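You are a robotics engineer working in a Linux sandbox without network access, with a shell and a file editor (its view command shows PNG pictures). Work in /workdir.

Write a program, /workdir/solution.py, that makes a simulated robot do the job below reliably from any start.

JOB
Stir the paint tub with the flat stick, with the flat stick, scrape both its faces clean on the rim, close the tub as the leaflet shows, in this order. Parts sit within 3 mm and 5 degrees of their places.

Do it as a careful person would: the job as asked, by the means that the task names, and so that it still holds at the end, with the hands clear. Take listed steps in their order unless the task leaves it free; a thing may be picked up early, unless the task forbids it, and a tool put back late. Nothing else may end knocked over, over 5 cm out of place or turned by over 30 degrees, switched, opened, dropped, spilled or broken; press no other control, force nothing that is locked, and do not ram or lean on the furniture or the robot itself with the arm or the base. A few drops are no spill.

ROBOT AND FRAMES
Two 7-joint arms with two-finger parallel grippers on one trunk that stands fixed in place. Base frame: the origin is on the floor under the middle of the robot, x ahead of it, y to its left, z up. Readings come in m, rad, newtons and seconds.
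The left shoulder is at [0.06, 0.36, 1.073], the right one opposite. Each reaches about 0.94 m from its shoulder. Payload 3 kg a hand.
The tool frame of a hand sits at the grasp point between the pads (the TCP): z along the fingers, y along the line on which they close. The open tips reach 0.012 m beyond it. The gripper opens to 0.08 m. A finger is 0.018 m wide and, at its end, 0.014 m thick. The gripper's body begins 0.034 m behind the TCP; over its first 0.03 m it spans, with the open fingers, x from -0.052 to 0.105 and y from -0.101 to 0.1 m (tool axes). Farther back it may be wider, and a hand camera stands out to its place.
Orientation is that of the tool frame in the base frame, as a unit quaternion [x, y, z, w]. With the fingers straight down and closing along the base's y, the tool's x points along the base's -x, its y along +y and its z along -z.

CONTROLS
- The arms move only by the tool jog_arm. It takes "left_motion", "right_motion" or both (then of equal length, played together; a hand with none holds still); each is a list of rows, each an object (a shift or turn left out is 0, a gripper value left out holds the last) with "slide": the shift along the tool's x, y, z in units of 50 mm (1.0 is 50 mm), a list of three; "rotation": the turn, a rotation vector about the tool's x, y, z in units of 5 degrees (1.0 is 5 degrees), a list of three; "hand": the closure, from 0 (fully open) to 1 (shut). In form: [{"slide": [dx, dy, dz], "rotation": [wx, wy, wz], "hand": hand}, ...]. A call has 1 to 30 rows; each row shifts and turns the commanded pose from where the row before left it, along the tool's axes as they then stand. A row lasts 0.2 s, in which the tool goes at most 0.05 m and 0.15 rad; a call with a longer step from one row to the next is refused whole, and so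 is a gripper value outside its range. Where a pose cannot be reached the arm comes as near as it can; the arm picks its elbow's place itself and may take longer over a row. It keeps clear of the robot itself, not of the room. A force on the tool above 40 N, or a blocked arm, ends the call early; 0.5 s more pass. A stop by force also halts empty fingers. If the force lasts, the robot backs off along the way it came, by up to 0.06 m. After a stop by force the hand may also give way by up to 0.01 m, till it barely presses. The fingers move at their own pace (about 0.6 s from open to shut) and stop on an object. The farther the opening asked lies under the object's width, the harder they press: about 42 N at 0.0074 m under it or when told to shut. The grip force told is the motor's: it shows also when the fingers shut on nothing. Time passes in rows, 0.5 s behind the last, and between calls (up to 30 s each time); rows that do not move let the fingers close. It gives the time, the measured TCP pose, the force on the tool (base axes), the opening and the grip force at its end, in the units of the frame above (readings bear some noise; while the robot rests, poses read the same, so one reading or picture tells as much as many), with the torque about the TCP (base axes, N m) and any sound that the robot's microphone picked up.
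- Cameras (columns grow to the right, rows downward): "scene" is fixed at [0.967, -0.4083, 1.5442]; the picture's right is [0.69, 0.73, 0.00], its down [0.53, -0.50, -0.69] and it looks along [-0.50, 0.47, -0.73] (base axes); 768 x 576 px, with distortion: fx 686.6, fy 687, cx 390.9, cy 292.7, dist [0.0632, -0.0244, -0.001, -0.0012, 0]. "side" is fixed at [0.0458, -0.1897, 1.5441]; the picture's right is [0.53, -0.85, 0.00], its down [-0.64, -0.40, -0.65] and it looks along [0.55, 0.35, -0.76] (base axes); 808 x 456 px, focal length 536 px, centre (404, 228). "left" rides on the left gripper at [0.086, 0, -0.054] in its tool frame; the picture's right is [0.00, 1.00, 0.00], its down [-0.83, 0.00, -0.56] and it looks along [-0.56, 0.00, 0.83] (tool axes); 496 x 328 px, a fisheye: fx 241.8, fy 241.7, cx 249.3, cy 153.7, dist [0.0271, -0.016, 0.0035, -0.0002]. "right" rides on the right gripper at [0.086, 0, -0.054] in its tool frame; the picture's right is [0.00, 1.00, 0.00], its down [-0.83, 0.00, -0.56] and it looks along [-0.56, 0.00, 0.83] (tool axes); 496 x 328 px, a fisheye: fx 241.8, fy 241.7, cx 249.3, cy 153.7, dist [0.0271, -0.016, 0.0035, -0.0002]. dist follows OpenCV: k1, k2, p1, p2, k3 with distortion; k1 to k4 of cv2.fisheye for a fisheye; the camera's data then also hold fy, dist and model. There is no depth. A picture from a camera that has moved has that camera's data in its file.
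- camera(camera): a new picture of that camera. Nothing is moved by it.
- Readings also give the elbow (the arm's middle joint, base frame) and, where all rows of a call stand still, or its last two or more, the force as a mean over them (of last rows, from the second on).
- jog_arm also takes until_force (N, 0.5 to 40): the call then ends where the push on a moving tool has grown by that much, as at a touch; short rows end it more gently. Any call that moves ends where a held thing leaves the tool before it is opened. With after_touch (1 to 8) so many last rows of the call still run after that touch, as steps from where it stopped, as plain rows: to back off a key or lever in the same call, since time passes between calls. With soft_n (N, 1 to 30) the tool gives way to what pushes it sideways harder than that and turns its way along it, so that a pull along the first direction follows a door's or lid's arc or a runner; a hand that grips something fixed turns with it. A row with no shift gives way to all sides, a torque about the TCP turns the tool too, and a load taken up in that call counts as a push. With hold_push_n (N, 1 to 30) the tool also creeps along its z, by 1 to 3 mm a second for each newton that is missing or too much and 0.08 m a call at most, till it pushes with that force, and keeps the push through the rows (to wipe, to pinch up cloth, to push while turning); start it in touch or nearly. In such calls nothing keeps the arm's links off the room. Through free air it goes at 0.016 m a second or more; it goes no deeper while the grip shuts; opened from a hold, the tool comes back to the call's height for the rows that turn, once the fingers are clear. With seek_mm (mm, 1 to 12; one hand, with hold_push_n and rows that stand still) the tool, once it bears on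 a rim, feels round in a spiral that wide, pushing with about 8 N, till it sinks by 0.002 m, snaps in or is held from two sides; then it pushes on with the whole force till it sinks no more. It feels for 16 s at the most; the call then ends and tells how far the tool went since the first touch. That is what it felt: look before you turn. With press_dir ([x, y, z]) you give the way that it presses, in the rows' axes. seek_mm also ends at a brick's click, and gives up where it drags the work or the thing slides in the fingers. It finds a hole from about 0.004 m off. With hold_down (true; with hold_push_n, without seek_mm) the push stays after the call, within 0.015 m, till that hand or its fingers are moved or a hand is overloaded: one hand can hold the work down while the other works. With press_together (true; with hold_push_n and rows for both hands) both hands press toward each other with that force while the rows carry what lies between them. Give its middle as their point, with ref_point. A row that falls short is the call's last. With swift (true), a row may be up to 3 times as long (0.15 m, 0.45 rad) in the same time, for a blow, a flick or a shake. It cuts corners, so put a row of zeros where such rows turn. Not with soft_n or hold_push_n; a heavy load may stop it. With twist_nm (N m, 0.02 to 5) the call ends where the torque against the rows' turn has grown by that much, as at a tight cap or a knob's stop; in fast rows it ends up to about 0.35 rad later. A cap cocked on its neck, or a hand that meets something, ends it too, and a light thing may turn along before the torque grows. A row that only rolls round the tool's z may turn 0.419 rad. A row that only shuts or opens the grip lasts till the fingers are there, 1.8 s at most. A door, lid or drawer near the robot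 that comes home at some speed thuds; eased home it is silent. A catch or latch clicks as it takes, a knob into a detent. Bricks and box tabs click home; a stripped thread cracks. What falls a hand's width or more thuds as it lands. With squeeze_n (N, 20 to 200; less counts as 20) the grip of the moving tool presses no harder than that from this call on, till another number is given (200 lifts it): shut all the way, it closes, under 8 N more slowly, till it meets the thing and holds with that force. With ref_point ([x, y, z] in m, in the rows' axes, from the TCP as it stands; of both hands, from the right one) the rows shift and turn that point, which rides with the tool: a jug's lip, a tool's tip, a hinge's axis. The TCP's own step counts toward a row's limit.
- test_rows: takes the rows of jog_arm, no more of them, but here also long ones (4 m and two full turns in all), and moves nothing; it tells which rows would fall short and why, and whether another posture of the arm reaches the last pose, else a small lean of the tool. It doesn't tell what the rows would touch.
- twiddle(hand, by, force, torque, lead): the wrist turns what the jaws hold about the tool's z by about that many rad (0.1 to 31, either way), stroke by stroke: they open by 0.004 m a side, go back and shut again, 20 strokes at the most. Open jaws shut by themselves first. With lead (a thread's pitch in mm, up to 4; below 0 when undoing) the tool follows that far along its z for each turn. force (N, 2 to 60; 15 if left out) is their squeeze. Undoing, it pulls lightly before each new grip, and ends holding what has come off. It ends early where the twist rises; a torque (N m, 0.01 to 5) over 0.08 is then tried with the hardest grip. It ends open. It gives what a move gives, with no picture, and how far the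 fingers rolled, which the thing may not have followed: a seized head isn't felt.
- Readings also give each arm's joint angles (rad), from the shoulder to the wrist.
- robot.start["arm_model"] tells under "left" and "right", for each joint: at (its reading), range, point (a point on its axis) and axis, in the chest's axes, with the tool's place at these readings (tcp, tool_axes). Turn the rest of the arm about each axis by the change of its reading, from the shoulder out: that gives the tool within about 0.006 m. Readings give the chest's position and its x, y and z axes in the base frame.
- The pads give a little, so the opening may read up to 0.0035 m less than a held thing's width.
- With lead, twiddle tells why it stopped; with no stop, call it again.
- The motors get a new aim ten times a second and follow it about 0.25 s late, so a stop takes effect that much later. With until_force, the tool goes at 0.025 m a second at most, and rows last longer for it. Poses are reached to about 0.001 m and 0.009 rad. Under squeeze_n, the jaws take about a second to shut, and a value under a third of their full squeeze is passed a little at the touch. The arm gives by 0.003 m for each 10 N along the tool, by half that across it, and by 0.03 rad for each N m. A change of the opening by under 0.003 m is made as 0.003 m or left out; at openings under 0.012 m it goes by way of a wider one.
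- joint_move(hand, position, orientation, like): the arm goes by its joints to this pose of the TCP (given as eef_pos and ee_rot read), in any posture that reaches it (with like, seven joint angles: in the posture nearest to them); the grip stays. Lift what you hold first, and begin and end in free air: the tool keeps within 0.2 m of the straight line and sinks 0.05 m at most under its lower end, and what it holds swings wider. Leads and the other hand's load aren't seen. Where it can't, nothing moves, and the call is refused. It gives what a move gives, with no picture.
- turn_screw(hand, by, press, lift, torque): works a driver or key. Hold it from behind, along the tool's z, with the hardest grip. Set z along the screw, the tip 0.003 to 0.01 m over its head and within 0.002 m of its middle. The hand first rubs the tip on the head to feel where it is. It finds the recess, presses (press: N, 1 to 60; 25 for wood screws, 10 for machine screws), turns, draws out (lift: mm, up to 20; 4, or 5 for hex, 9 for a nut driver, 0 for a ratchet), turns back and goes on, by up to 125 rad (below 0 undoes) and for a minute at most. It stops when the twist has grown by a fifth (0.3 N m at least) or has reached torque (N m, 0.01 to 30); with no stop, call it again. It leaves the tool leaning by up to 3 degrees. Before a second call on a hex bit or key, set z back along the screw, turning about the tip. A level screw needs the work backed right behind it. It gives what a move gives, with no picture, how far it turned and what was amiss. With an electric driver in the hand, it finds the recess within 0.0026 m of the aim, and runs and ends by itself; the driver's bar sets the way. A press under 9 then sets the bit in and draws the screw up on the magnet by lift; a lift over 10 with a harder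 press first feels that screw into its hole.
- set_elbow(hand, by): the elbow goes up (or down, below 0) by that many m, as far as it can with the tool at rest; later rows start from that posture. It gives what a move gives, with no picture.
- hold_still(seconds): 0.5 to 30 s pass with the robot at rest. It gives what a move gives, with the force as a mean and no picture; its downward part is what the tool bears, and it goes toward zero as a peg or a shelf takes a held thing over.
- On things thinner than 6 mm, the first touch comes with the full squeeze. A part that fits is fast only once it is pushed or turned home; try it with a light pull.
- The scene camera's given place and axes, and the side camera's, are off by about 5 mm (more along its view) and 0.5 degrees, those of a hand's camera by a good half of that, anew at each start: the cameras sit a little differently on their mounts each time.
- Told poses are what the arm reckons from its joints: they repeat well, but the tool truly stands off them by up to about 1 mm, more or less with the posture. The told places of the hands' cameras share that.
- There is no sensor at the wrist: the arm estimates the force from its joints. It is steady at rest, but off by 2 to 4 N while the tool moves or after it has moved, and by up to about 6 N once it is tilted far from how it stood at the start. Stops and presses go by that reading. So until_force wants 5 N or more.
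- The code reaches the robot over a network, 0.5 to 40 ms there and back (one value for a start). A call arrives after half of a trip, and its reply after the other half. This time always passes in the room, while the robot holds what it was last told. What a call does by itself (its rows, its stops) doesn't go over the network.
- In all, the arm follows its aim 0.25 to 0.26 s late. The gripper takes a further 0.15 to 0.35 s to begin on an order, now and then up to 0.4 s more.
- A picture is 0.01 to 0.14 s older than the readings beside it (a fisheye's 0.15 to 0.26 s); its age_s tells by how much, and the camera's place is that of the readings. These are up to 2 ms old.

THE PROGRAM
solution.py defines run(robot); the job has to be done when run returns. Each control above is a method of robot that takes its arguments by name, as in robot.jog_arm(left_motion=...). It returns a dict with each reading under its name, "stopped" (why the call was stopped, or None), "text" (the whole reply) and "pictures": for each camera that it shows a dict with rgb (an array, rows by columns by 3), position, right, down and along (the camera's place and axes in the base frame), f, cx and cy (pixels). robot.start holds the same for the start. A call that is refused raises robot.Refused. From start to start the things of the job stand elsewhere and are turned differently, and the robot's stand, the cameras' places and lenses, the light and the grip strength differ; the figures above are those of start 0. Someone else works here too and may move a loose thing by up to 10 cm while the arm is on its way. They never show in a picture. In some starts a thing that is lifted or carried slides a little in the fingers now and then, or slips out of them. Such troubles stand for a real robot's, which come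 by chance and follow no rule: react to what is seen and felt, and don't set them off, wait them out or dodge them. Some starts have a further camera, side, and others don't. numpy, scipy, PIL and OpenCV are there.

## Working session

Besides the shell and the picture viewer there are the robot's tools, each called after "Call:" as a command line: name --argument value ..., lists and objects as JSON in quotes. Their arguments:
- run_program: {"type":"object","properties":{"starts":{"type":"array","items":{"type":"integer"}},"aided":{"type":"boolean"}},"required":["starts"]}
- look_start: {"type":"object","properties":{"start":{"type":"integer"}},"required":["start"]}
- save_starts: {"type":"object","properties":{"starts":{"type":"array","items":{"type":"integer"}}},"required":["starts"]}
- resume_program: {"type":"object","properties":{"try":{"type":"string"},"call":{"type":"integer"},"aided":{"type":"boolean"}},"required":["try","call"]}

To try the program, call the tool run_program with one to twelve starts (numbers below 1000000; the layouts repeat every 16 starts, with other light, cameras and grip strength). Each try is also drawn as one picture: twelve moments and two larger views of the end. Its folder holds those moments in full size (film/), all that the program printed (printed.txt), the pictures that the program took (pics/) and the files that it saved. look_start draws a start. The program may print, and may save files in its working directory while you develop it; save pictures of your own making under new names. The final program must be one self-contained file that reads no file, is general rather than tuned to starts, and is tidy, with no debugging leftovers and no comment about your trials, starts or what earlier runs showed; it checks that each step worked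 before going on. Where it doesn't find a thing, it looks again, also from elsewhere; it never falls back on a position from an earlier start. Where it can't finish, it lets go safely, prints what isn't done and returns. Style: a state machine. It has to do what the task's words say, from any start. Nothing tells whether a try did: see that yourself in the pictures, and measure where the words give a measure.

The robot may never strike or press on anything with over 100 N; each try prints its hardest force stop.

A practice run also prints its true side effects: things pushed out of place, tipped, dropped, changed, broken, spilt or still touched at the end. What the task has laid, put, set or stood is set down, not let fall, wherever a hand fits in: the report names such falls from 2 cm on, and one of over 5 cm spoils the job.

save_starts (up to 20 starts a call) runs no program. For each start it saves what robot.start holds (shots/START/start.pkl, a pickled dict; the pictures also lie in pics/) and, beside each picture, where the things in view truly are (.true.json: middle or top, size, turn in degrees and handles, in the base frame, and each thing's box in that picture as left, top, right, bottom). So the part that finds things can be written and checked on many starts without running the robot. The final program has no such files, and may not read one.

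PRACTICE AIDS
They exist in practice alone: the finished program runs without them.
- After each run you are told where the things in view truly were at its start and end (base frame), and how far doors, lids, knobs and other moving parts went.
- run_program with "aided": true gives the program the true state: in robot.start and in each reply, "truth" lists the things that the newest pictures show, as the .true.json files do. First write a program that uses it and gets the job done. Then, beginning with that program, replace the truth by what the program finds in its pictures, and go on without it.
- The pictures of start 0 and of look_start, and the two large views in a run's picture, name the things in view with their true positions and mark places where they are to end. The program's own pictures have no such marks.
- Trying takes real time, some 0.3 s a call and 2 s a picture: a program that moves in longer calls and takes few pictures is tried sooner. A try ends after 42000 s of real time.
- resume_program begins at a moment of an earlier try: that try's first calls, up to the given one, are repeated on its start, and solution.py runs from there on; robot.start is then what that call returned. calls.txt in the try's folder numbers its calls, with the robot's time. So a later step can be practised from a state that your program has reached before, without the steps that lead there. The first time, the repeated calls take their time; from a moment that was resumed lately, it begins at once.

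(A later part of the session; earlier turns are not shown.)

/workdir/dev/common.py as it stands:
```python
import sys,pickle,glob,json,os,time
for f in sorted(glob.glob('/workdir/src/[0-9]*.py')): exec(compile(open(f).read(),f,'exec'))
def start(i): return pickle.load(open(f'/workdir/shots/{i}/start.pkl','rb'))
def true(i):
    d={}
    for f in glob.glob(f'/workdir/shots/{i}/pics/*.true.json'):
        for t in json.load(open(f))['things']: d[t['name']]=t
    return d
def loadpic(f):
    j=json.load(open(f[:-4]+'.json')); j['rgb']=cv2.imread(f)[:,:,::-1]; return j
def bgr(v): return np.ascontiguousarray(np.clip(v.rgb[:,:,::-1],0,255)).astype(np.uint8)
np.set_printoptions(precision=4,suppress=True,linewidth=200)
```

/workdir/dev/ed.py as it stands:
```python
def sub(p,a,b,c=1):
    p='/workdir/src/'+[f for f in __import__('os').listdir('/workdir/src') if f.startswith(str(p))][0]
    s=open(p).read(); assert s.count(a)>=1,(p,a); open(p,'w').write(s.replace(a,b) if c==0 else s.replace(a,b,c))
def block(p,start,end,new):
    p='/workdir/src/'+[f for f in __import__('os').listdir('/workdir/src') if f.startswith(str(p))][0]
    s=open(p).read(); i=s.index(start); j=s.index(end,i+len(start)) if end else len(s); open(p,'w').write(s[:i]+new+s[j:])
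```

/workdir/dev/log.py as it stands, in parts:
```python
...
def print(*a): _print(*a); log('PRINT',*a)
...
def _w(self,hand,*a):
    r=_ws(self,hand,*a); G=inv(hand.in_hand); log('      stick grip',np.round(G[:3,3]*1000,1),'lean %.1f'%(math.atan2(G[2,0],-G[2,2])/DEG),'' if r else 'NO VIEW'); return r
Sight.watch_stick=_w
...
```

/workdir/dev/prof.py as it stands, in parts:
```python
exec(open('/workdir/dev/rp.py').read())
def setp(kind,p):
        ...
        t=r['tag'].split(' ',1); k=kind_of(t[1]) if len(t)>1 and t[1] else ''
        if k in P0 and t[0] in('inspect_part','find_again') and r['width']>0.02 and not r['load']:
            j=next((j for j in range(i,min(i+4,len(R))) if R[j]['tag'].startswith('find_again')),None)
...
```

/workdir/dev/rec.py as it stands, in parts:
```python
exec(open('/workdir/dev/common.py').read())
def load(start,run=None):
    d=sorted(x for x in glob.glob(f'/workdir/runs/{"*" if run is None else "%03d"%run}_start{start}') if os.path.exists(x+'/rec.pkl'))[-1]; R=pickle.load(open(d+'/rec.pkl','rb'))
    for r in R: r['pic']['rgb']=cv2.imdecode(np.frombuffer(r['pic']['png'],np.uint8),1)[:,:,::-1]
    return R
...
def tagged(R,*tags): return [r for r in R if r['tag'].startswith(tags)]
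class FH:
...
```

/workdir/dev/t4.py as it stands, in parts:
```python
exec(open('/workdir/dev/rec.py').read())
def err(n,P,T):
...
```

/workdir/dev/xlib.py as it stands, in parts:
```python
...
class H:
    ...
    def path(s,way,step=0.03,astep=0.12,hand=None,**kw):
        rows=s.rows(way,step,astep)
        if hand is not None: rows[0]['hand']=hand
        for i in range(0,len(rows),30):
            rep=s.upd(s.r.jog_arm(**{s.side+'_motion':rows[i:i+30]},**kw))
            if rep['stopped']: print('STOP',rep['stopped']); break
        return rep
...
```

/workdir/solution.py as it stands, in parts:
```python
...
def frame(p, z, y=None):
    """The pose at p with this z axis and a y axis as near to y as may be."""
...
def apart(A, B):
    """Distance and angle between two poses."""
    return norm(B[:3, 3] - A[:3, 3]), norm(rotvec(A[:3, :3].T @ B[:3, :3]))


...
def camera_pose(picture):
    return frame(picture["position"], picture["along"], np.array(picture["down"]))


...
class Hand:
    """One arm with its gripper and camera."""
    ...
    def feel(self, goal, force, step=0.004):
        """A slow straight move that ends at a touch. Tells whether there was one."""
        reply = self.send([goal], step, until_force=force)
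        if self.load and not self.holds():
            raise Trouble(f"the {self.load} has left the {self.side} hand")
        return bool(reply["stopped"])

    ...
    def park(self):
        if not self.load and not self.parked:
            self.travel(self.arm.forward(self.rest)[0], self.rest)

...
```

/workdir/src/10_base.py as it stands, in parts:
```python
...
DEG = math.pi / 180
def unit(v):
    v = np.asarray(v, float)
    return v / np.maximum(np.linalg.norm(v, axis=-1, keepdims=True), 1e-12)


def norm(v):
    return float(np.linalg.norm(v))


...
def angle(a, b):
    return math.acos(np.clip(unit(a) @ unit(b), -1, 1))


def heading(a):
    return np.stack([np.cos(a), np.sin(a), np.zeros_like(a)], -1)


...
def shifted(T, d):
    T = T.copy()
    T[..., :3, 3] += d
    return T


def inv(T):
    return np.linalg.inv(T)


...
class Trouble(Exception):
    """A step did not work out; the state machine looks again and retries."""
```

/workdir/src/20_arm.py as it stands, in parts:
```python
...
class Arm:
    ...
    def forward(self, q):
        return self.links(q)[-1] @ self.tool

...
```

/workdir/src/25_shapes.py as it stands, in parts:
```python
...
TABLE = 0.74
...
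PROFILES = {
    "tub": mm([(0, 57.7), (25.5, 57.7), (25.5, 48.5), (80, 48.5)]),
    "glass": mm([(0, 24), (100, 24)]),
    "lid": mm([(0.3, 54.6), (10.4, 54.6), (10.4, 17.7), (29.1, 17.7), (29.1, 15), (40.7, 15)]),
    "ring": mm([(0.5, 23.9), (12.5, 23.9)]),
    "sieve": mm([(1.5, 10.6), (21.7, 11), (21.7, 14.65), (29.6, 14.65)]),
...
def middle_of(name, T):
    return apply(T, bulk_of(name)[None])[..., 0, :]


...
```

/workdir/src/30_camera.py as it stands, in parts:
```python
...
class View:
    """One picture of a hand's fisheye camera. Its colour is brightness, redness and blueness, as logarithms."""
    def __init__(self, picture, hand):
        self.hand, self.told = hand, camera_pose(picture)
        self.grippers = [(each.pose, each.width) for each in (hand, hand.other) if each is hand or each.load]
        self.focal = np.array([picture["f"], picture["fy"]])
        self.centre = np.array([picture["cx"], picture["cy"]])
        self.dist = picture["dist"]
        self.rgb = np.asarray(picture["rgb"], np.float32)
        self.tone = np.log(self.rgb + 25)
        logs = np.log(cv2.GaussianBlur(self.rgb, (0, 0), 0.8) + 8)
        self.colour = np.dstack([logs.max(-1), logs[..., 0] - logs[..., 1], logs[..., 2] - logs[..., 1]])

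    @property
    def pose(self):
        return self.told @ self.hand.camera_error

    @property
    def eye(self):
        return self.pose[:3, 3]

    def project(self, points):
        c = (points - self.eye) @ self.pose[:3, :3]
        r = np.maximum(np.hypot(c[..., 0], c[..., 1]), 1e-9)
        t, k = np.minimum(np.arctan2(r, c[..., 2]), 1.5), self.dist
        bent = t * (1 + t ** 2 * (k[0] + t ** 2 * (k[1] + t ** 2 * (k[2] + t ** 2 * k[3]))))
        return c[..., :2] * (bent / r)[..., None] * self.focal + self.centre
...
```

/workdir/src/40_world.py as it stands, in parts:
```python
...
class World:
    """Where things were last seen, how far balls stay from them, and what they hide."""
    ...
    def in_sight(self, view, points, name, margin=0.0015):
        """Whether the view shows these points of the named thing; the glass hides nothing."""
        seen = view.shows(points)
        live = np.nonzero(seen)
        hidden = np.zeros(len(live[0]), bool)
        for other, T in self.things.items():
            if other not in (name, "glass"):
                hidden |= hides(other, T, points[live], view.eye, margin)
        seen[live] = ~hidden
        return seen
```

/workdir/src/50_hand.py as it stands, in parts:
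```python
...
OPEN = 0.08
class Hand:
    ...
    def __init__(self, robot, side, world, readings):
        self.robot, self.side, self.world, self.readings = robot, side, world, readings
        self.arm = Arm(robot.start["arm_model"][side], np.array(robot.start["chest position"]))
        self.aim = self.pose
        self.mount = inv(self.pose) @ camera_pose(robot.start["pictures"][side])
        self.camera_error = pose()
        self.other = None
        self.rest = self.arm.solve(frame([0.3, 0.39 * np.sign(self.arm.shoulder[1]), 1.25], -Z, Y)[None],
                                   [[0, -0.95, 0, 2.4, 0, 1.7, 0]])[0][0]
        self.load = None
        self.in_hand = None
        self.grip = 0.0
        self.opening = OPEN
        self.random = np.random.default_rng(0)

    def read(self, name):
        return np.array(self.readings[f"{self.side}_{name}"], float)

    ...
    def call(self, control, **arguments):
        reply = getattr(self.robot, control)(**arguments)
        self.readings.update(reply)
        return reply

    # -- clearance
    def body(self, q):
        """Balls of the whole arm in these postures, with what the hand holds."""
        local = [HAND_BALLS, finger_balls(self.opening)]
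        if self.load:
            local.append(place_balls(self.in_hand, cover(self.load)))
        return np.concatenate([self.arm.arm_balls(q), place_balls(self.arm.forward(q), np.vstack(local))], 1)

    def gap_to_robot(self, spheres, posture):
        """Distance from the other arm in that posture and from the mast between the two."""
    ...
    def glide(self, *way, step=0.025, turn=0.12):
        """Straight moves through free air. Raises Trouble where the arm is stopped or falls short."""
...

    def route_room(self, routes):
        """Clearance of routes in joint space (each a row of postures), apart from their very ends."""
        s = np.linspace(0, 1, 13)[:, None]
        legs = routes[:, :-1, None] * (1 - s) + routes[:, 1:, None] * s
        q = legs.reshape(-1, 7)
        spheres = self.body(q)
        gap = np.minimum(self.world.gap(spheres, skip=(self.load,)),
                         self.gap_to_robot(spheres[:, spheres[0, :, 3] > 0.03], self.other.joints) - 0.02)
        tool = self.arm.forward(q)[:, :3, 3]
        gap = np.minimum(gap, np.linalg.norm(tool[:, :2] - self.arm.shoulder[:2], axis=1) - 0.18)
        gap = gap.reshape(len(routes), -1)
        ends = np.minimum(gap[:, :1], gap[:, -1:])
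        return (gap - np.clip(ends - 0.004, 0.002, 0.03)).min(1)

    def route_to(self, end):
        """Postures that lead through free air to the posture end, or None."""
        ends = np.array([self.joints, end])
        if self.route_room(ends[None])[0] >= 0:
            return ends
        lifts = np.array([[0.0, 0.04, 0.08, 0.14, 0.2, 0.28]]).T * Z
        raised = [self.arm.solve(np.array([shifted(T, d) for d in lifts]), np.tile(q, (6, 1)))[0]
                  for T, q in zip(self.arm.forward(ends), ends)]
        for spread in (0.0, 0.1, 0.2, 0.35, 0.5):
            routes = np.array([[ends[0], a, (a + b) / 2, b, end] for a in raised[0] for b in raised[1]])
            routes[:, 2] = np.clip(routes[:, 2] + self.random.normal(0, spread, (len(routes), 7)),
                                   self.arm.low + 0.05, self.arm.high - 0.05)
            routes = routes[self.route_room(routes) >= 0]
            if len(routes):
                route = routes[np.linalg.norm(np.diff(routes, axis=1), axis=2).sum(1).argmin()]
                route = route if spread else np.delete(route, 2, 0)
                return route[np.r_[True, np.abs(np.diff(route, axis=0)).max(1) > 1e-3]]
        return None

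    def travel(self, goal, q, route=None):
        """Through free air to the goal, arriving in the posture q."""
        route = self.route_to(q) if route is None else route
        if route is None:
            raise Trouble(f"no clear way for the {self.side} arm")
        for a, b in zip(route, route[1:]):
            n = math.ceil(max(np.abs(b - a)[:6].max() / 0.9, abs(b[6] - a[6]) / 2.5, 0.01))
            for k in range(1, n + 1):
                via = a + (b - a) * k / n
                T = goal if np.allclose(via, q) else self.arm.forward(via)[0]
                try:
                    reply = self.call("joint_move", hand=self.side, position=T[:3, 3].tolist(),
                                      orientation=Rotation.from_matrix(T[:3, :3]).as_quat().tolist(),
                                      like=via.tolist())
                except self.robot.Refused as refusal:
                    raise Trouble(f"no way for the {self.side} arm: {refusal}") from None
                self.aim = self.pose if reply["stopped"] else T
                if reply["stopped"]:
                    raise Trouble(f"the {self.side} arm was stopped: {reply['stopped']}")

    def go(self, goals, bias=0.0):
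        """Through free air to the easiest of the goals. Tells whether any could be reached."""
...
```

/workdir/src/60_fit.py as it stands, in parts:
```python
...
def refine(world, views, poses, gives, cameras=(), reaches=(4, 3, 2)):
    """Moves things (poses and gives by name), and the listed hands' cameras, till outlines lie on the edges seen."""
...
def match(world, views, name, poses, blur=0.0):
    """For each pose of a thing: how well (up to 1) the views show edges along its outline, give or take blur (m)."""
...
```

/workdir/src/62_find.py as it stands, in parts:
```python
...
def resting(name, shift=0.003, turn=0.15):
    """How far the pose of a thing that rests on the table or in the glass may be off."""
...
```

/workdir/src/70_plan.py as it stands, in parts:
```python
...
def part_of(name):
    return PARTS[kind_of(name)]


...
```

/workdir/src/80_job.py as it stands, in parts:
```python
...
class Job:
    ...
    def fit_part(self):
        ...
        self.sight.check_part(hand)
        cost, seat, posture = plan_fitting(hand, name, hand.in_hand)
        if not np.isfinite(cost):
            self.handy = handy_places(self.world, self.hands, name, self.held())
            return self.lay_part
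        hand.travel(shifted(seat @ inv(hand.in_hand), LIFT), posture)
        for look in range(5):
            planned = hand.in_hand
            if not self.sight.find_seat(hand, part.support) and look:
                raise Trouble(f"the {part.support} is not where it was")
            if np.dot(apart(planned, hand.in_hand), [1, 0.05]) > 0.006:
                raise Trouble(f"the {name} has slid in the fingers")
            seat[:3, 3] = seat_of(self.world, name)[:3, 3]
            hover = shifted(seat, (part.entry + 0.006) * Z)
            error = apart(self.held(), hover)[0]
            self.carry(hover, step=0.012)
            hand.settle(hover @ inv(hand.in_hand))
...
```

```bash
cd /workdir; for d in runs/020_*; do echo $d; grep "stick grip" $d/log.txt | sed -E 's/ +/ /g; s/ stick grip//' | tr '\n' ';' | cut -c1-700; echo; done; for d in runs/01[78]_*; do echo $d $(grep -c . $d/printed.txt) $(grep -h "Trying again" $d/printed.txt | sort | uniq -c | cut -c1-80 | tr '\n' ';'); done; ls runs/020_start48; head -5 runs/020_start48/calls.txt | cut -c1-200
```

```text
runs/020_start48
 [ 0.4 0. 171.9] lean 0.9 ; [ 0.9 0. 171.7] lean 1.3 ; [ 0.7 -0. 176.7] lean 1.3 ; [ 0.5 -0. 171.2] lean 1.1 ; [ 1.6 0. 172.8] lean 1.3 ; [ 1.6 0. 172.3] lean 0.9 ; [ 1.3 0. 173.6] lean 0.8 ; [ 1.3 0. 173.6] lean 0.8 NO VIEW; [ -0. 0. 173.8] lean 0.1 ; [ 0.9 0. 173.7] lean 0.3 ; [ 0. 0. 176.6] lean 0.4 ; [ 1.6 0. 172.7] lean 0.6 ; [ 2.5 0. 173.5] lean 0.3 ; [ 2. 0. 173.8] lean 0.4 ; [ 2. 0. 173.8] lean 0.4 NO VIEW; [ 1.9 0. 175.5] lean -0.1 ; [ 1.9 0. 175.5] lean -0.1 NO VIEW; [ 3.1 -0. 188.8] lean -0.5 ; [ 1.8 -0. 193.1] lean -1.1 ; [ 2.2 -0. 193.6] lean -1.3 ; [ 1.6 -0. 192.5] lean -1.3 ; [ 2. -0. 193.] lean -1.7 ; [ 1.5 -0. 192.7] lean -1.5 ; [ 1.5 -0. 192.7] lean -1.5 NO VIEW; [ 2.3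 -0. 

runs/020_start49
 [ 0.5 -0. 170.4] lean -0.6 ; [ 0.6 -0. 170.4] lean -0.5 ; [ -0.1 0. 173.2] lean -0.6 ; [ 0.4 -0. 170.6] lean -0.4 ; [ 1.5 -0. 171.8] lean -0.1 ; [ 0.9 -0. 173. ] lean -0.3 ; [ 1.3 -0. 170.9] lean 0.5 ; [ 0.7 -0. 172. ] lean 0.3 ; [ 0.6 -0. 173.4] lean 0.2 ; [ 1.3 -0. 170.5] lean 0.1 ; [ 1.1 -0. 170.9] lean -0.4 ; [ 1.3 -0. 172.3] lean -0.5 ; [ 1.2 -0. 172.9] lean -0.9 ; [ 1.2 -0. 172.9] lean -0.9 NO VIEW; [ 1.8 -0. 166.7] lean -1.0 ; [ 1.8 -0. 166.7] lean -1.0 NO VIEW; [ 1.4 -0. 174.4] lean -1.1 ; [ 0. -0. 170.6] lean -1.1 ; [ 1.1 -0. 166.6] lean -1.5 ;

runs/020_start50
 [ -1.2 0. 170.9] lean -16.1 ; [ -2. 0. 175.3] lean -16.3 ; [ -2.6 0. 171.2] lean -16.1 ; [ -0.8 0. 172.1] lean -16.3 ; [ -1.2 0. 172.3] lean -16.2 ; [ -0.4 0. 172.9] lean -16.6 ; [ -2. 0. 172.4] lean -16.9 ; [ -1.6 0. 171.3] lean -16.5 ; [ -1.5 0. 171.5] lean -17.0 ; [ -1.7 0. 172.4] lean -17.2 ; [ -0.5 0. 171.7] lean -17.2 ; [ -1.4 0. 173.7] lean -17.7 ; [ -0. -0. 174.] lean -17.6 ; [ -1.6 -0. 172.5] lean -17.9 ; [ -0.8 -0. 169.9] lean -18.1 ; [ -1.2 -0. 173.9] lean -18.5 ; [ -1.2 0. 174.6] lean -17.8 ; [ -0.7 0. 173.7] lean -18.0 ;

runs/020_start51
 [ -0.1 -0. 169.2] lean -0.0 ; [ -0.4 -0. 171.2] lean -0.1 ; [ -0. -0. 171.8] lean 0.2 ; [ 0.2 -0. 165.6] lean 0.3 ; [ -0.6 -0. 172.6] lean 0.5 ; [ -0.2 0. 170.6] lean 0.8 ; [ -0.9 -0. 171. ] lean 1.3 ; [ -0.9 -0. 171. ] lean 1.3 NO VIEW; [ 2.2 -0. 171.7] lean 1.6 ; [ 2.2 -0. 171.7] lean 1.6 NO VIEW; [ -0.1 -0. 173.2] lean 1.4 ; [ -0.1 -0. 172.6] lean 1.7 ;

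runs/020_start52
 [ -0.2 -0. 171.2] lean -0.4 ; [ 0.2 0. 167.6] lean -0.4 ; [ 0.3 -0. 173.3] lean -0.4 ; [ 0.6 -0. 172. ] lean -0.2 ; [ 0.1 0. 173.2] lean -0.3 ; [ 0.4 0. 168.8] lean 0.0 ; [ 0.6 0. 174.2] lean -0.5 ; [ 0.6 0. 174.2] lean -0.5 NO VIEW; [ -1.5 0. 171.4] lean -0.6 ; [ -1.5 0. 171.4] lean -0.6 NO VIEW; [ -0. 0. 172.1] lean -1.0 ; [ -0.1 0. 171.9] lean -0.5 ;

runs/020_start53
 [ -0.5 -0. 164.9] lean 0.4 ; [ -0.6 -0. 165.5] lean -2.1 ; [ -0.5 0. 169.2] lean -2.1 ; [ 0.1 -0. 167.4] lean -1.7 ; [ -0.1 0. 162.4] lean -1.7 ; [ 0.2 0. 169.5] lean -1.8 ; [ 0. 0. 171.5] lean -2.0 ; [ 1.7 0. 166.6] lean -1.5 ; [ 1.5 0. 167.4] lean -1.3 ; [ 0.3 0. 169.5] lean -1.8 ; [ 0.5 0. 169. ] lean -1.7 ; [ 1.1 0. 169.8] lean -1.4 ; [ 0.5 0. 168.6] lean -1.6 ; [ 0.8 0. 170.1] lean -1.8 ; [ 1.3 0. 166.4] lean -2.0 ; [ 1.4 0. 169.2] lean -2.0 ; [ 0.5 0. 164.1] lean -2.4 ; [ 0.2 0. 169.9] lean -2.3 ; [ 1.4 0. 163.1] lean -2.3 ; [ -0.7 0. 164.7] lean -3.2 ; [ -0.3 0. 170.8] lean -2.6 ;

runs/017_start32 12
runs/017_start33 12
runs/017_start34 12
runs/017_start35 12
runs/017_start36 12
runs/017_start37 12
runs/017_start38 12
runs/017_start39 12
runs/018_start40 0
runs/018_start41 0
runs/018_start42 0
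runs/018_start43 0
runs/018_start44 0
runs/018_start45 0
runs/018_start46 0
runs/018_start47 0
calls.txt
film
film.png
log.txt
pics
printed.txt
rec.pkl
solution.py
1 1.6 s joint_move
2 3.2 s joint_move
3 5.5 s joint_move
4 7.0 s joint_move
5 9.3 s joint_move
```

```bash
cd /workdir; cp -r src /tmp/src_before_ctx; cat > /tmp/e.py <<'E'
import sys; sys.path.insert(0,'/workdir/dev')
from ed import *
sub(10,'''    """A step did not work out; the state machine looks again and retries."""
''','''    """A step did not work out; the state machine looks again and retries."""


class Missing(Trouble):
    """A thing is not where it was last seen."""
''')
sub(30,'''if each is hand or each.load]
''','''if each is hand or each.load]
        self.loads = {each.load: each.held for each in (hand, hand.other) if each.load}
''')
sub(40,'''        for other, T in self.things.items():
            if other not in (name, "glass"):''','''        for other, T in {**self.things, **view.loads}.items():
            if other not in (name, "glass"):''')
sub(50,'''    @property
    def parked(self):''','''    @property
    def held(self):
        return self.pose @ self.in_hand

    @property
    def parked(self):''')
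sub(50,'''        self.opening = OPEN
''','''        self.opening = OPEN
        self.clicked = False
''')
sub(50,'''        self.readings.update(reply)
''','''        self.readings.update(reply)
        self.clicked |= "heard: snap" in reply["text"]
''')
block(50,'''    def route_room''','''    def route_to''','''    def route_room(self, routes):
        """The clearance that routes in joint space (each a row of postures) have to spare; less will do at tight ends."""
        s = np.linspace(0, 1, 13)[:, None]
        q = (routes[:, :-1, None] * (1 - s) + routes[:, 1:, None] * s).reshape(-1, 7)
        spheres, tool = self.body(q), self.arm.forward(q)[:, :3, 3]
        gap = np.minimum.reduce([self.world.gap(spheres, skip=(self.load,)),
                                 self.gap_to_robot(spheres[:, spheres[0, :, 3] > 0.03], self.other.joints) - 0.02,
                                 np.linalg.norm(tool[:, :2] - self.arm.shoulder[:2], axis=1) - 0.18])
        gap = gap.reshape(len(routes), -1)
        needed = np.clip(np.minimum(gap[:, :1], gap[:, -1:]) - 0.004, 0.002, 0.03)
        leaving = gap[:, :1] - 0.004 + 0.1 * np.linalg.norm(tool - tool[0], axis=1).reshape(gap.shape)
        return (gap - np.minimum(needed, leaving)).min(1)

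''')
block(50,'''                T = goal if np.allclose(via, q)''','''    def go(''','''                self.move_joints(goal if np.allclose(via, q) else self.arm.forward(via)[0], via)

    def move_joints(self, T, q):
        """Goes by the joints to the pose T in the posture q or, where that is refused, glides along the same way."""
        try:
            reply = self.call("joint_move", hand=self.side, position=T[:3, 3].tolist(),
                              orientation=Rotation.from_matrix(T[:3, :3]).as_quat().tolist(), like=q.tolist())
        except self.robot.Refused:
            self.glide(*self.arm.forward(np.linspace(self.joints, q, 6)[1:-1]), T)
            return
        self.aim = self.pose if reply["stopped"] else T
        if reply["stopped"]:
            raise Trouble(f"the {self.side} arm was stopped: {reply['stopped']}")

''')
E
python /tmp/e.py; grep -h "heard" runs/0*/log.txt | grep -o "heard[^]]*" | sort | uniq -c; grep -h "found no way" runs/0*/log.txt | cut -c1-300 | head; grep -l "found no way" runs/0*/log.txt; grep -h "PRINT" runs/020*/log.txt | sort | uniq -c
```

```text
     14 heard: snap'
PRINT Trying again: no way for the left arm: it found no way there; nothing moved.
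PRINT Trying again: no way for the left arm: it found no way there; nothing moved.
PRINT Trying again: no way for the left arm: it found no way there; nothing moved.
PRINT Trying again: no way for the left arm: it found no way there; nothing moved.
PRINT Trying again: no way for the left arm: it found no way there; nothing moved.
PRINT Trying again: no way for the left arm: it found no way there; nothing moved.
runs/020_start48/log.txt
runs/020_start51/log.txt
      4 PRINT Not done: fit the cap
      1 PRINT Not done: fit the spout, fit the cap
      1 PRINT The paint is stirred, the stick is scraped and the tub is closed.
      2 PRINT Trying again: no clear way for the left arm.
     15 PRINT Trying again: no clear way for the right arm.
      1 PRINT Trying again: no hand can take the cap where it lies.
      6 PRINT Trying again: no way for the left arm: it found no way there; nothing moved.
      9 PRINT Trying again: the cap does not go down to its seat.
      1 PRINT Trying again: the cap does not sit in its place.
      3 PRINT Trying again: the cap has slid in the fingers.
      2 PRINT Trying again: the glass is not where it was.
      1 PRINT Trying again: the left hand met something on its way to the cap.
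      1 PRINT Trying again: the right hand was stopped: stopped in row 5 (right hand): the held thing left the tool; the commanded pose is now the measured one.
      5 PRINT Trying again: the sieve does not go down to its seat.
      2 PRINT Trying again: the spout does not go down to its seat.
      1 PRINT Trying again: the spout has slid in the fingers.
      3 PRINT Trying again: the spout is not where it was.
      8 PRINT Trying again: the tub is nowhere to be seen.
```

```bash
cd /workdir; for s in 48 51; do grep -B7 -m2 "found no way" runs/020_start$s/log.txt | sed -E 's/ +/ /g' | cut -c1-170; echo; done; grep -B8 -A3 "glass is not where" runs/020*/log.txt | sed -E 's/ +/ /g; s/runs.020_//; s/.log.txt//' | cut -c1-170; grep -B8 -A3 "met something" runs/020*/log.txt | sed -E 's/ +/ /g; s/runs.020_//; s/.log.txt//' | cut -c1-170
```

```text
 held #118 was 0.43 err [-2.2 3. 0.7] 2.7deg 
 settle #118 lid 0.27 moved [-0. 0.1 0. ] 0.0deg err [ 2.4 -2.4 -0.5] 0.0deg
 r t 873.0 [0.5648 0.0109 0.8791] F [-1.7 -1.4 -0.9] w 0.0406 stopped in row 3 (right hand): the force on the to 
 r t 890.1 [0.5697 0.0032 0.8783] F [-0.8 -5. 10.9] w 0.0406 ['the right tool went since the first touch: [0.0049, -0.0078, -0.0007]']
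 r t 891.2 [0.5695 0.0037 0.8783] F [-0.9 -4. 0.9] w 0.0406 stopped in row 3 (right hand): the force on the to 
PRINT Trying again: the spout does not go down to its seat.
> recover ['spout'] t 891.2 real 2981
PRINT Trying again: no way for the left arm: it found no way there; nothing moved.

 held #112 was 0.22 err [ 0.3 -0.4 1.7] 1.1deg 
 settle #112 lid 0.33 moved [-0.9 -0.8 0. ] 0.0deg err [-0.6 1.9 -0.5] 0.0deg
 fit #113 spout 0.41 [0.5076 0.0247 0.8686] err [-2.4 7.4 3.8] 9.9deg
 held #113 was 0.16 err [ 0.4 -0.6 0.8] 1.1deg CHANGED [-6.1 0.6 2.3] 10deg
 settle #113 lid 0.34 moved [-0.1 -0.6 0. ] 0.0deg err [-0.7 1.4 -0.5] 0.0deg
PRINT Trying again: the spout has slid in the fingers.
> recover ['spout'] t 692.1 real 2548
PRINT Trying again: no way for the left arm: it found no way there; nothing moved.
> recover ['spout'] t 701.8 real 2565
PRINT Trying again: no way for the left arm: it found no way there; nothing moved.

start49- stick grip [ 1.4 -0. 174.4] lean -1.1 
start49- wet_share 0.000
start49-> put_stick_back ['put the stick back'] t 483.1 real 2354
start49- fit #49 glass 0.00 [0.6104 0.1398 0.74 ] err [ 0.4 -0.2 0. ] 0.0deg
start49- fit #49 glass 0.31 [0.4999 0.0387 0.74 ] err [-110.1 -101.3 0. ] 0.0deg
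start49- fit #50 stick 0.74 [0.501 0.0376 0.8619] err [ 0.4 -0.7 2.9] 0.3deg
start49- stick grip [ 0. -0. 170.6] lean -1.1 
start49- settle #51 glass 0.20 moved [-0.3 -0.5 0. ] 0.0deg err [-110.3 -101.8 0. ] 0.0deg
start49:PRINT Trying again: the glass is not where it was.
start49-> recover ['put the stick back'] t 494.5 real 2377
start49- fit #52 tub 0.57 [0.5096 0.0183 0.746 ] err [-0.4 1.3 -0. ] 0.0deg
start49-> put_stick_back ['put the stick back'] t 495.4 real 2379
--
start50- stick grip [ -1.2 -0. 173.9] lean -18.5 
start50- wet_share 0.000
start50-> put_stick_back ['put the stick back'] t 538.7 real 2280
start50- fit #48 glass 0.00 [0.8029 0.0895 0.74 ] err [0.9 0.5 0. ] 0.0deg
start50- fit #48 glass 0.25 [0.6853 0.0754 0.74 ] err [-116.7 -13.6 0. ] 0.0deg
start50- fit #49 stick 0.73 [0.6866 0.0749 0.8562] err [ 0.9 1.2 -0.8] 0.6deg
start50- stick grip [ -1.2 0. 174.6] lean -17.8 
start50- settle #50 glass -0.17 moved [ 0. -0.2 0. ] 0.0deg err [-116.7 -13.8 0. ] 0.0deg
start50:PRINT Trying again: the glass is not where it was.
start50-> recover ['put the stick back'] t 554.0 real 2306
start50- fit #51 tub 0.38 [0.6596 0.0689 0.746 ] err [ 0.6 0.9 -0. ] 0.0deg
start50-> put_stick_back ['put the stick back'] t 554.8 real 2307
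start49-> review ['cap'] t 1012.5 real 3258
start49-> take_part ['cap'] t 1073.5 real 3319
start49- fit #178-179 cap 0.43 [0.5049 0.0253 0.873 ] err [ -3.7 8.7 -10.6] 8.1deg
start49- hollowness -0.074
start49- hollowness -0.034
start49- take left cost 0.07 lean 0 skew 0 roll -1 
start49- settle #180 cap 0.37 moved [-0.9 2.6 0. ] 0.1deg err [ -4.6 11.3 -10.6] 8.1deg
start49- l t 1096.4 [0.5109 0.0287 0.9166] F [ 1.7 -1.8 1. ] w 0.0308 stopped in row 6 (left hand): the force on the too 
start49:PRINT Trying again: the left hand met something on its way to the cap.
start49-> give_up ['cap'] t 1096.4 real 3341
start49-PRINT Not done: fit the cap
```

```bash
cd /workdir; cat > dev/rp.py <<'E'
exec(open('/workdir/dev/rec.py').read())
def replay(start,run=None):
    R=load(start,run); nominal=None
    for k,r in enumerate(R):
        n=r['load']
        if n and n in r['things'] and r['tag'].startswith('find_again') and n!='stick': nominal=(n,inv(r['tool'])@r['things'][n])
        r['nominal']=nominal[1] if nominal and nominal[0]==n else r['in_hand']
        h=FH(r['side']); h.pose=r['tool']; h.width=r['width']; h.camera_error=r['errors'][r['side']]
        if n and norm(r['holder']-r['tool'])>0.01: h.other=type('O',(),dict(load=n,pose=r['holder'],width=0.002,held=r['holder']@r['nominal']))()
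        elif n: h.load=n; h.in_hand=r['nominal']; h.held=r['tool']@r['nominal']
        r['v']=View(r['pic'],h); r['k']=k; r['h']=h
        r['w']=World(); r['w'].things={a:b for a,b in r['things'].items() if a!=n}; r['w'].level=TABLE
    return R
def e3(n,P,T): return '%s %.1f'%(np.round((middle_of(n,P)-middle_of(n,T))*1000,1),angle(P[:3,2],T[:3,2])/DEG)
E
cat > /tmp/s.py <<'E'
exec(open('/workdir/dev/rp.py').read())
rng=np.random.default_rng(0)
for s in range(48,54):
    R=replay(s,20); seenn={}
    for r in tagged(R,'find_seat'):
        n=r['load']; seenn[n]=seenn.get(n,0)+1
        if seenn[n]>2: continue
        sup=part_of(n).support; T=r['truth'][sup]; v=r['v']; w=r['w']
        top=T[:3,3]+Z*PROFILES[sup][-1,0]; d=top-v.eye; el=math.asin(-unit(d)[2])/DEG; al=unit(d*(X+Y)); cr=np.cross(Z,al)
        es=[]
        for k in range(4):
            T0=shifted(w.things[sup],0*X); T0[:2,3]=T[:2,3]+0.002*heading(k*math.pi/2+0.5)[:2]
            P=refine(w,[v],{sup:T0},{sup:resting(sup,0.001,0.02)},reaches=(5,3,2))[sup]; e=(P-T)[:3,3]; es.append([e@al,e@cr,match(w,[v],sup,P[None])[0]/1000])
        es=np.array(es)*1000
        H=r['tool']@r['nominal']; he=(middle_of(n,H)-middle_of(n,r['truth'][n]))*1000
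        pr=(w.things[sup]-T)[:3,3]*1000
        G=inv(r['nominal'])
        print(s,r['k'],n[-6:],'lean %d el %d'%(math.atan2(G[2,0],-G[2,2])/DEG,el),'prior %.1f %.1f'%(pr@al,pr@cr),'| along',np.round(es[:,0],1),'cross',np.round(es[:,1],1),'sc %.2f'%es[:,2].mean(),'| held %.1f %.1f %.1f'%(he@al,he@cr,he[2]))
E
python /tmp/s.py | sed -E 's/ +/ /g'
```

```text
48 77 lid lean 0 el 59 prior -0.5 1.7 | along [-0.2 -0. 0.1 0.1] cross [1.7 0.8 0.5 0.6] sc 0.44 | held -0.3 0.5 -0.1
48 78 lid lean 0 el 43 prior 0.0 0.9 | along [0.6 0.5 0.5 1.6] cross [ 1.5 1.4 0.9 -0.2] sc 0.43 | held -0.2 -0.0 -0.1
48 89 e ring lean 0 el 51 prior 0.4 1.3 | along [-0.3 -0.3 -0.3 -0.2] cross [0.8 0.8 0.8 0.8] sc 0.63 | held 1.3 0.5 -0.4
48 90 e ring lean 0 el 40 prior -0.4 0.8 | along [0.2 0.1 0.2 0.2] cross [0.8 0.8 0.7 0.7] sc 0.63 | held 1.1 0.5 -0.4
48 101 sieve lean 0 el 57 prior -0.7 0.5 | along [-1.5 -1.5 -1.4 -1.4] cross [1.4 1.3 1.3 1.4] sc 0.68 | held -0.6 0.6 -0.0
48 102 sieve lean 0 el 47 prior -1.6 1.3 | along [0.1 0.1 0.2 0.2] cross [1.4 1.3 1.3 1.4] sc 0.66 | held -0.4 0.9 0.5
48 114 spout lean -50 el 17 prior -0.7 -1.3 | along [-2.9 -2.1 -3. -3.4] cross [0.2 0.4 0.6 0.5] sc 0.39 | held -0.8 -0.5 -1.6
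48 115 spout lean -50 el -8 prior -2.9 0.0 | along [-3.2 -0.9 -3.3 -3.4] cross [-0.9 -0. -0.3 -0.6] sc 0.29 | held -0.6 -1.0 -1.1
48 149 cap lean 90 el 74 prior 0.7 1.5 | along [0.8 0.6 0.4 0.6] cross [-0.4 -0.3 -0.4 -0.6] sc 0.66 | held 0.5 0.2 0.1
48 150 cap lean 90 el 67 prior 0.4 -0.3 | along [ 2. -0.2 -1.9 -0.4] cross [ 0.1 0.8 -0.2 -1. ] sc 0.00 | held 1.0 0.2 0.4
49 68 lid lean 0 el 58 prior -1.2 0.6 | along [0.2 0.2 0.2 0.4] cross [0.4 0.3 0.1 0.1] sc 0.43 | held 0.6 0.5 -0.2
49 69 lid lean 0 el 45 prior 0.2 0.3 | along [ 0.5 -0. 0.8 1.2] cross [ 0.4 1. -0.4 -0.2] sc 0.38 | held 0.3 0.0 0.0
49 80 e ring lean 0 el 50 prior 0.7 0.3 | along [-0.3 -0.4 -0.4 -0.4] cross [0.5 0.6 0.5 0.5] sc 0.57 | held -1.0 -0.0 -0.3
49 81 e ring lean 0 el 39 prior -0.4 0.5 | along [-0.2 -0.2 -0.2 -0.2] cross [0.9 1. 0.9 0.9] sc 0.57 | held -0.7 -0.2 -0.0
49 92 sieve lean 0 el 56 prior -1.0 -0.2 | along [-1.6 -1.7 -1.7 -1.6] cross [0.8 0.8 0.8 0.8] sc 0.73 | held -1.1 0.3 2.3
49 93 sieve lean 0 el 48 prior -1.7 0.8 | along [0.5 0.1 0.1 0.5] cross [0.6 0.6 0.5 0.6] sc 0.61 | held -1.4 0.1 2.7
49 121 spout lean -50 el 21 prior 0.1 0.4 | along [0.4 0.6 0.3 0.2] cross [0.1 0.2 0.2 0.1] sc 0.54 | held -0.5 -0.2 -0.6
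49 122 spout lean -50 el -7 prior 0.6 0.2 | along [0.4 0.5 0.5 0.4] cross [0.5 0.7 0.7 0.6] sc 0.49 | held -0.4 0.3 -0.6
49 133 cap lean 80 el 73 prior -0.2 2.1 | along [-1.4 -2. -2.2 -1.8] cross [-0.9 -0.5 -0.6 -1. ] sc 0.56 | held -0.0 0.1 -0.8
49 138 cap lean 80 el 86 prior -1.9 -1.2 | along [ 1.5 -1.2 -1.6 1.2] cross [ 1.3 1.6 -1.2 -1.6] sc 0.00 | held -0.3 -0.2 -1.2
50 67 lid lean 0 el 57 prior 0.1 1.1 | along [0.3 0.2 0.2 0.3] cross [1. 1. 0.8 0.9] sc 0.52 | held -0.4 0.4 0.3
50 68 lid lean 0 el 44 prior 0.2 1.0 | along [1. 0.9 0.9 1. ] cross [3.1 3. 2.8 2.9] sc 0.48 | held 0.3 0.6 0.4
50 82 e ring lean 0 el 51 prior -0.6 -0.8 | along [-0. -0. 0. -0.] cross [-1.8 -1.8 -1.8 -1.7] sc 0.71 | held 0.1 -0.1 0.2
50 83 e ring lean 0 el 41 prior -0.1 -1.8 | along [0. 0. 0.1 0. ] cross [0.1 0.1 0.1 0.1] sc 0.69 | held 0.5 0.3 -0.0
50 95 sieve lean 0 el 56 prior 0.7 -0.4 | along [2.3 2.3 2.3 2.3] cross [-0.3 -0.3 -0.3 -0.3] sc 0.74 | held -0.8 -0.2 -0.1
50 96 sieve lean 0 el 46 prior 2.2 -0.3 | along [0.4 0.3 0.3 0.3] cross [-1. -0.9 -0.9 -1. ] sc 0.61 | held 0.1 -0.3 -0.1
50 117 spout lean -50 el 22 prior 0.4 -0.5 | along [0.9 0.9 0.6 0.6] cross [-0.8 -0.8 -0.7 -0.8] sc 0.59 | held -0.2 0.0 -0.9
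50 118 spout lean -50 el -6 prior 0.8 -0.8 | along [-1.4 -1.1 -1.7 -1.6] cross [0.9 0.9 1.3 1. ] sc 0.35 | held -0.6 0.4 -1.0
50 143 cap lean -49 el 17 prior -0.4 -0.6 | along [0.2 0. 0.2 0.4] cross [0.7 0.7 0.7 0.7] sc 0.76 | held 0.0 1.1 -0.7
50 148 cap lean -49 el 28 prior 1.0 0.7 | along [-0.3 -0.2 -0.1 -0.1] cross [0.4 0.4 0.4 0.4] sc 0.67 | held -0.6 0.3 -0.1
51 50 lid lean 0 el 59 prior -1.3 3.1 | along [ 0. -0.1 0.5 0.6] cross [1.6 1.5 0.6 0.6] sc 0.47 | held 1.1 0.3 0.2
51 51 lid lean 0 el 46 prior -0.0 1.6 | along [ 0.1 -0. 0. 0.1] cross [0.7 0.6 0.4 0.5] sc 0.44 | held 1.1 0.0 -0.3
51 62 e ring lean 0 el 51 prior -0.5 -0.8 | along [0.1 0.1 0.1 0.1] cross [-0.5 -0.5 -0.5 -0.5] sc 0.63 | held 1.8 0.4 -0.2
51 63 e ring lean 0 el 41 prior -0.0 -0.6 | along [1.2 1.2 1.1 1.1] cross [-0.5 -0.4 -0.4 -0.5] sc 0.68 | held 1.3 0.5 0.0
51 76 sieve lean -30 el 37 prior -0.7 0.5 | along [-1.5 -1.5 0.7 -1.4] cross [3.9 3.9 1.4 3.9] sc 0.53 | held -0.0 0.2 0.0
51 77 sieve lean -30 el 21 prior -1.7 3.9 | along [-0.4 -0.5 -0.4 -0.4] cross [3.4 3.2 3.1 3.3] sc 0.53 | held -0.0 0.6 -0.8
51 111 spout lean -50 el 23 prior 0.2 -3.8 | along [2.7 3. 2.7 2.5] cross [-0.3 0.3 0.7 0.3] sc 0.45 | held -0.0 0.5 1.3
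51 112 spout lean -50 el -4 prior 2.6 -1.1 | along [ 1. 1.8 -0.9 -0.8] cross [-0.3 0.2 0.2 -0.1] sc 0.27 | held -0.5 0.5 1.5
52 50 lid lean 0 el 58 prior -1.3 1.5 | along [-1.6 -1.7 -1.3 -1.2] cross [ 0.7 0.7 0.1 -0. ] sc 0.52 | held -1.6 -0.0 0.0
52 51 lid lean 0 el 43 prior -1.6 0.8 | along [-1.4 -1.5 -1.5 -1.4] cross [0.7 0.7 0.5 0.6] sc 0.59 | held -0.4 -0.7 -0.4
52 62 e ring lean 0 el 50 prior -0.4 -1.5 | along [-0.4 -0.4 -0.4 -0.3] cross [-0.3 -0.3 -0.4 -0.3] sc 0.60 | held -0.9 -0.6 0.4
52 63 e ring lean 0 el 40 prior -0.5 -0.4 | along [-0. -0. 0. 0.] cross [-0. -0.1 -0.1 -0.1] sc 0.67 | held -0.9 -1.7 0.1
52 74 sieve lean -10 el 52 prior -0.0 0.1 | along [-0.3 -0.3 -0.4 -0.3] cross [0.3 0.4 0.4 0.3] sc 0.69 | held -0.1 -0.5 0.3
52 75 sieve lean -10 el 40 prior -0.4 0.3 | along [-0. -0. -0.1 -0.1] cross [-0.1 -0. -0.1 -0.1] sc 0.59 | held -0.4 0.1 0.1
52 95 spout lean -60 el 14 prior 1.5 0.2 | along [-1.3 -1.2 -3.3 -3.2] cross [1.3 1.5 1.3 1.2] sc 0.51 | held 0.2 0.0 -0.4
52 96 spout lean -60 el -16 prior -1.5 1.3 | along [-0.4 -0.4 -0.6 -0.7] cross [1.6 1.7 1.6 1.6] sc 0.45 | held -0.1 0.9 -0.4
52 108 cap lean -50 el 21 prior -2.2 -0.4 | along [-0.6 -0.7 -0.5 -0.5] cross [0.8 0.8 0.8 0.8] sc 0.79 | held -0.5 0.2 -0.1
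52 109 cap lean -50 el -3 prior -0.8 0.8 | along [-0.2 -0.3 -0.1 -0.1] cross [0.7 0.7 0.6 0.7] sc 0.60 | held -0.6 0.4 0.1
53 75 lid lean 0 el 58 prior -0.3 -0.9 | along [1.2 1.2 1.2 1.1] cross [-1. -0.8 -0.8 -1. ] sc 0.61 | held 0.7 0.1 -0.1
53 76 lid lean 0 el 45 prior 1.2 -1.0 | along [0.8 0.8 0.7 0.7] cross [-0.8 -0.7 -0.6 -0.8] sc 0.66 | held 0.6 0.6 0.4
53 87 e ring lean 0 el 51 prior -0.6 -0.1 | along [0.2 0.1 0.1 0.2] cross [-0. -0. -0. -0.1] sc 0.68 | held -0.4 0.1 -0.4
53 88 e ring lean 0 el 42 prior 0.0 -0.0 | along [0.2 0.2 0.2 0.2] cross [0.3 0.4 0.3 0.3] sc 0.67 | held -0.2 0.3 0.1
53 99 sieve lean 30 el 75 prior 0.3 0.1 | along [0.2 0.2 0.2 0.2] cross [-0.5 -0.4 -0.4 -0.5] sc 0.76 | held 0.3 -0.5 -0.1
53 100 sieve lean 30 el 71 prior 0.1 -0.4 | along [ 0. 0. -0. -0.] cross [0.6 0.7 0.6 0.6] sc 0.72 | held -0.2 -0.6 -0.1
53 112 spout lean -50 el 19 prior 0.6 0.7 | along [-0.2 -0.1 -0.7 -0.8] cross [0.3 0.5 0.5 0.4] sc 0.47 | held -0.2 1.3 -0.3
53 113 spout lean -50 el -7 prior 1.2 0.2 | along [ 2.7 2.7 -2. -2. ] cross [-0.5 -0.5 0.5 0.4] sc 0.31 | held -0.3 1.2 -0.2
53 142 cap lean -59 el 7 prior 3.9 -0.0 | along [0.3 0.4 0.1 0. ] cross [0.2 0.3 0.3 0.2] sc 0.80 | held -0.5 -0.2 1.0
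53 143 cap lean -59 el -18 prior 0.8 0.3 | along [-0.3 -0.1 -0.7 -0.9] cross [0. 0. 0. 0.] sc 0.41 | held -0.2 -0.8 0.8
```

```bash
cd /workdir; cp solution.py /tmp/solution_dev_old.py; cat src/10*.py src/20*.py src/25*.py src/30*.py src/40*.py src/50*.py > solution.py; cat >> solution.py <<'E'

def run(robot):
    w=World(); readings=dict(robot.start)
    H=[Hand(robot,s,w,readings) for s in ('left','right')]; H[0].other,H[1].other=H[::-1]
    h=H[1]; H[0].park()
    def pair(tag):
        out=[]
        for k in range(3):
            r=robot.camera(camera='right'); p=r['pictures']['right']; out.append((r['time_s'],p))
            if k==0: print(tag,'t move end',readings['time_s'],'cam t',r['time_s'],'age',p.get('age_s'))
            h.call('hold_still',seconds=0.5)
        g=[cv2.cvtColor(np.asarray(p['rgb']),cv2.COLOR_RGB2GRAY).astype(np.float32)[20:170,100:400] for t,p in out]
        win=cv2.createHanningWindow(g[0].shape[::-1],cv2.CV_32F)
        for a in (0,1):
            print('   image shift',np.round(cv2.phaseCorrelate(g[a].copy(),g[2].copy(),win)[0],2),'told',np.round((np.array(out[2][1]['position'])-out[a][1]['position'])*1000,2),'%.2f deg'%(apart(camera_pose(out[2][1]),camera_pose(out[a][1]))[1]/DEG))
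    for p,yaw in (([0.5,-0.1,1.12],0),([0.62,0.05,1.1],40),([0.62,0.05,1.11],-60),([0.45,-0.05,1.12],-60)):
        h.go(frame(p,-Z,heading(yaw*DEG+math.pi/2))[None]); pair('joint')
    for d in ([0.05,0,0],[0,0.06,0],[0,0,0.05]):
        h.glide(shifted(h.aim,d),step=0.012); pair('glide12')
        h.glide(shifted(h.aim,-np.array(d))); pair('glide25')
    h.feel(shifted(h.aim,0.025*X),8,0.005); pair('feel')
E
```

```text
(no output)
```

Call:
run_program --starts '[0]' --aided true

```text
start 0: the program crashed; ended at 3 s after 3 calls; force stops 0; side effects: none; picture: runs/021_start0/film.png
truly, at the start (base frame, m): flat stick middle [0.682, 0.089, 0.849], turned -80.0 degrees; paint tub middle [0.56, 0.018, 0.786], turned 0.0 degrees; purple ring middle [0.409, 0.037, 0.746], turned 7.0 degrees; sieve middle [0.513, 0.142, 0.755], turned -89.0 degrees; tub lid middle [0.416, -0.095, 0.76], turned 171.0 degrees; spout middle [0.774, -0.023, 0.76], turned -125.0 degrees; spout cap middle [0.708, -0.084, 0.748], turned 80.0 degrees; leaflet middle [0.516, 0.347, 0.873], turned -9.0 degrees; yellow ring middle [0.375, 0.133, 0.746], turned 0.0 degrees; drip glass middle [0.685, 0.072, 0.79], turned 10.0 degrees; green ring middle [0.335, 0.053, 0.746], turned 0.0 degrees
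truly, at the end (base frame, m): flat stick middle [0.682, 0.089, 0.849], turned -80.0 degrees; paint tub middle [0.56, 0.018, 0.786], turned 0.0 degrees; purple ring middle [0.409, 0.037, 0.746], turned 7.0 degrees; sieve middle [0.513, 0.142, 0.755], turned -89.0 degrees; tub lid middle [0.416, -0.095, 0.76], turned 171.0 degrees; spout middle [0.774, -0.023, 0.76], turned -125.0 degrees; spout cap middle [0.708, -0.084, 0.748], turned 80.0 degrees; drip glass middle [0.685, 0.072, 0.79], turned 10.0 degrees; green ring middle [0.335, 0.053, 0.746], turned 0.0 degrees
Traceback (most recent call last):
  File "solution.py", line 802, in run
    h.go(frame(p,-Z,heading(yaw*DEG+math.pi/2))[None]); pair('joint')
                                                        ~~~~^^^^^^^^^
  File "solution.py", line 794, in pair
    r=robot.camera(camera='right'); p=r['pictures']['right']; out.append((r['time_s'],p))
                                                                          ~^^^^^^^^^^
KeyError: 'time_s'
```

```bash
cd /workdir; sed -i "s/out.append((r\['time_s'\],p))/out.append((0,p))/; s/'cam t',r\['time_s'\],//" solution.py; cat runs/021_start0/calls.txt; sed -n 1,40p runs/020_start52/calls.txt | cut -c1-80 | tr '\n' ';'
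```

```text
1 1.8 s joint_move
2 3.2 s joint_move
3 3.2 s camera
1 2.0 s joint_move;2 4.2 s joint_move;3 6.5 s joint_move;4 8.2 s joint_move;5 8.2 s camera;6 9.9 s joint_move;7 9.9 s camera;8 12.3 s joint_move;9 12.3 s camera;10 15.1 s joint_move;11 17.1 s joint_move;12 18.7 s joint_move;13 20.3 s joint_move;14 20.3 s camera;15 22.1 s joint_move;16 22.2 s camera;17 23.7 s joint_move;18 23.7 s camera;19 31.0 s joint_move;20 31.0 s camera;21 34.5 s joint_move;22 34.6 s camera;23 37.8 s joint_move;24 40.9 s joint_move;25 40.9 s camera;26 42.9 s joint_move;27 45.0 s joint_move;28 47.4 s joint_move;29 49.0 s joint_move;30 49.1 s camera;31 53.1 s joint_move;32 53.2 s camera;33 55.7 s joint_move;34 55.8 s camera;35 82.5 s joint_move;36 82.6 s camera;37 87.2 s joint_move;38 87.2 s camera;39 88.9 s jog_arm;40 91.8 s joint_move;
```

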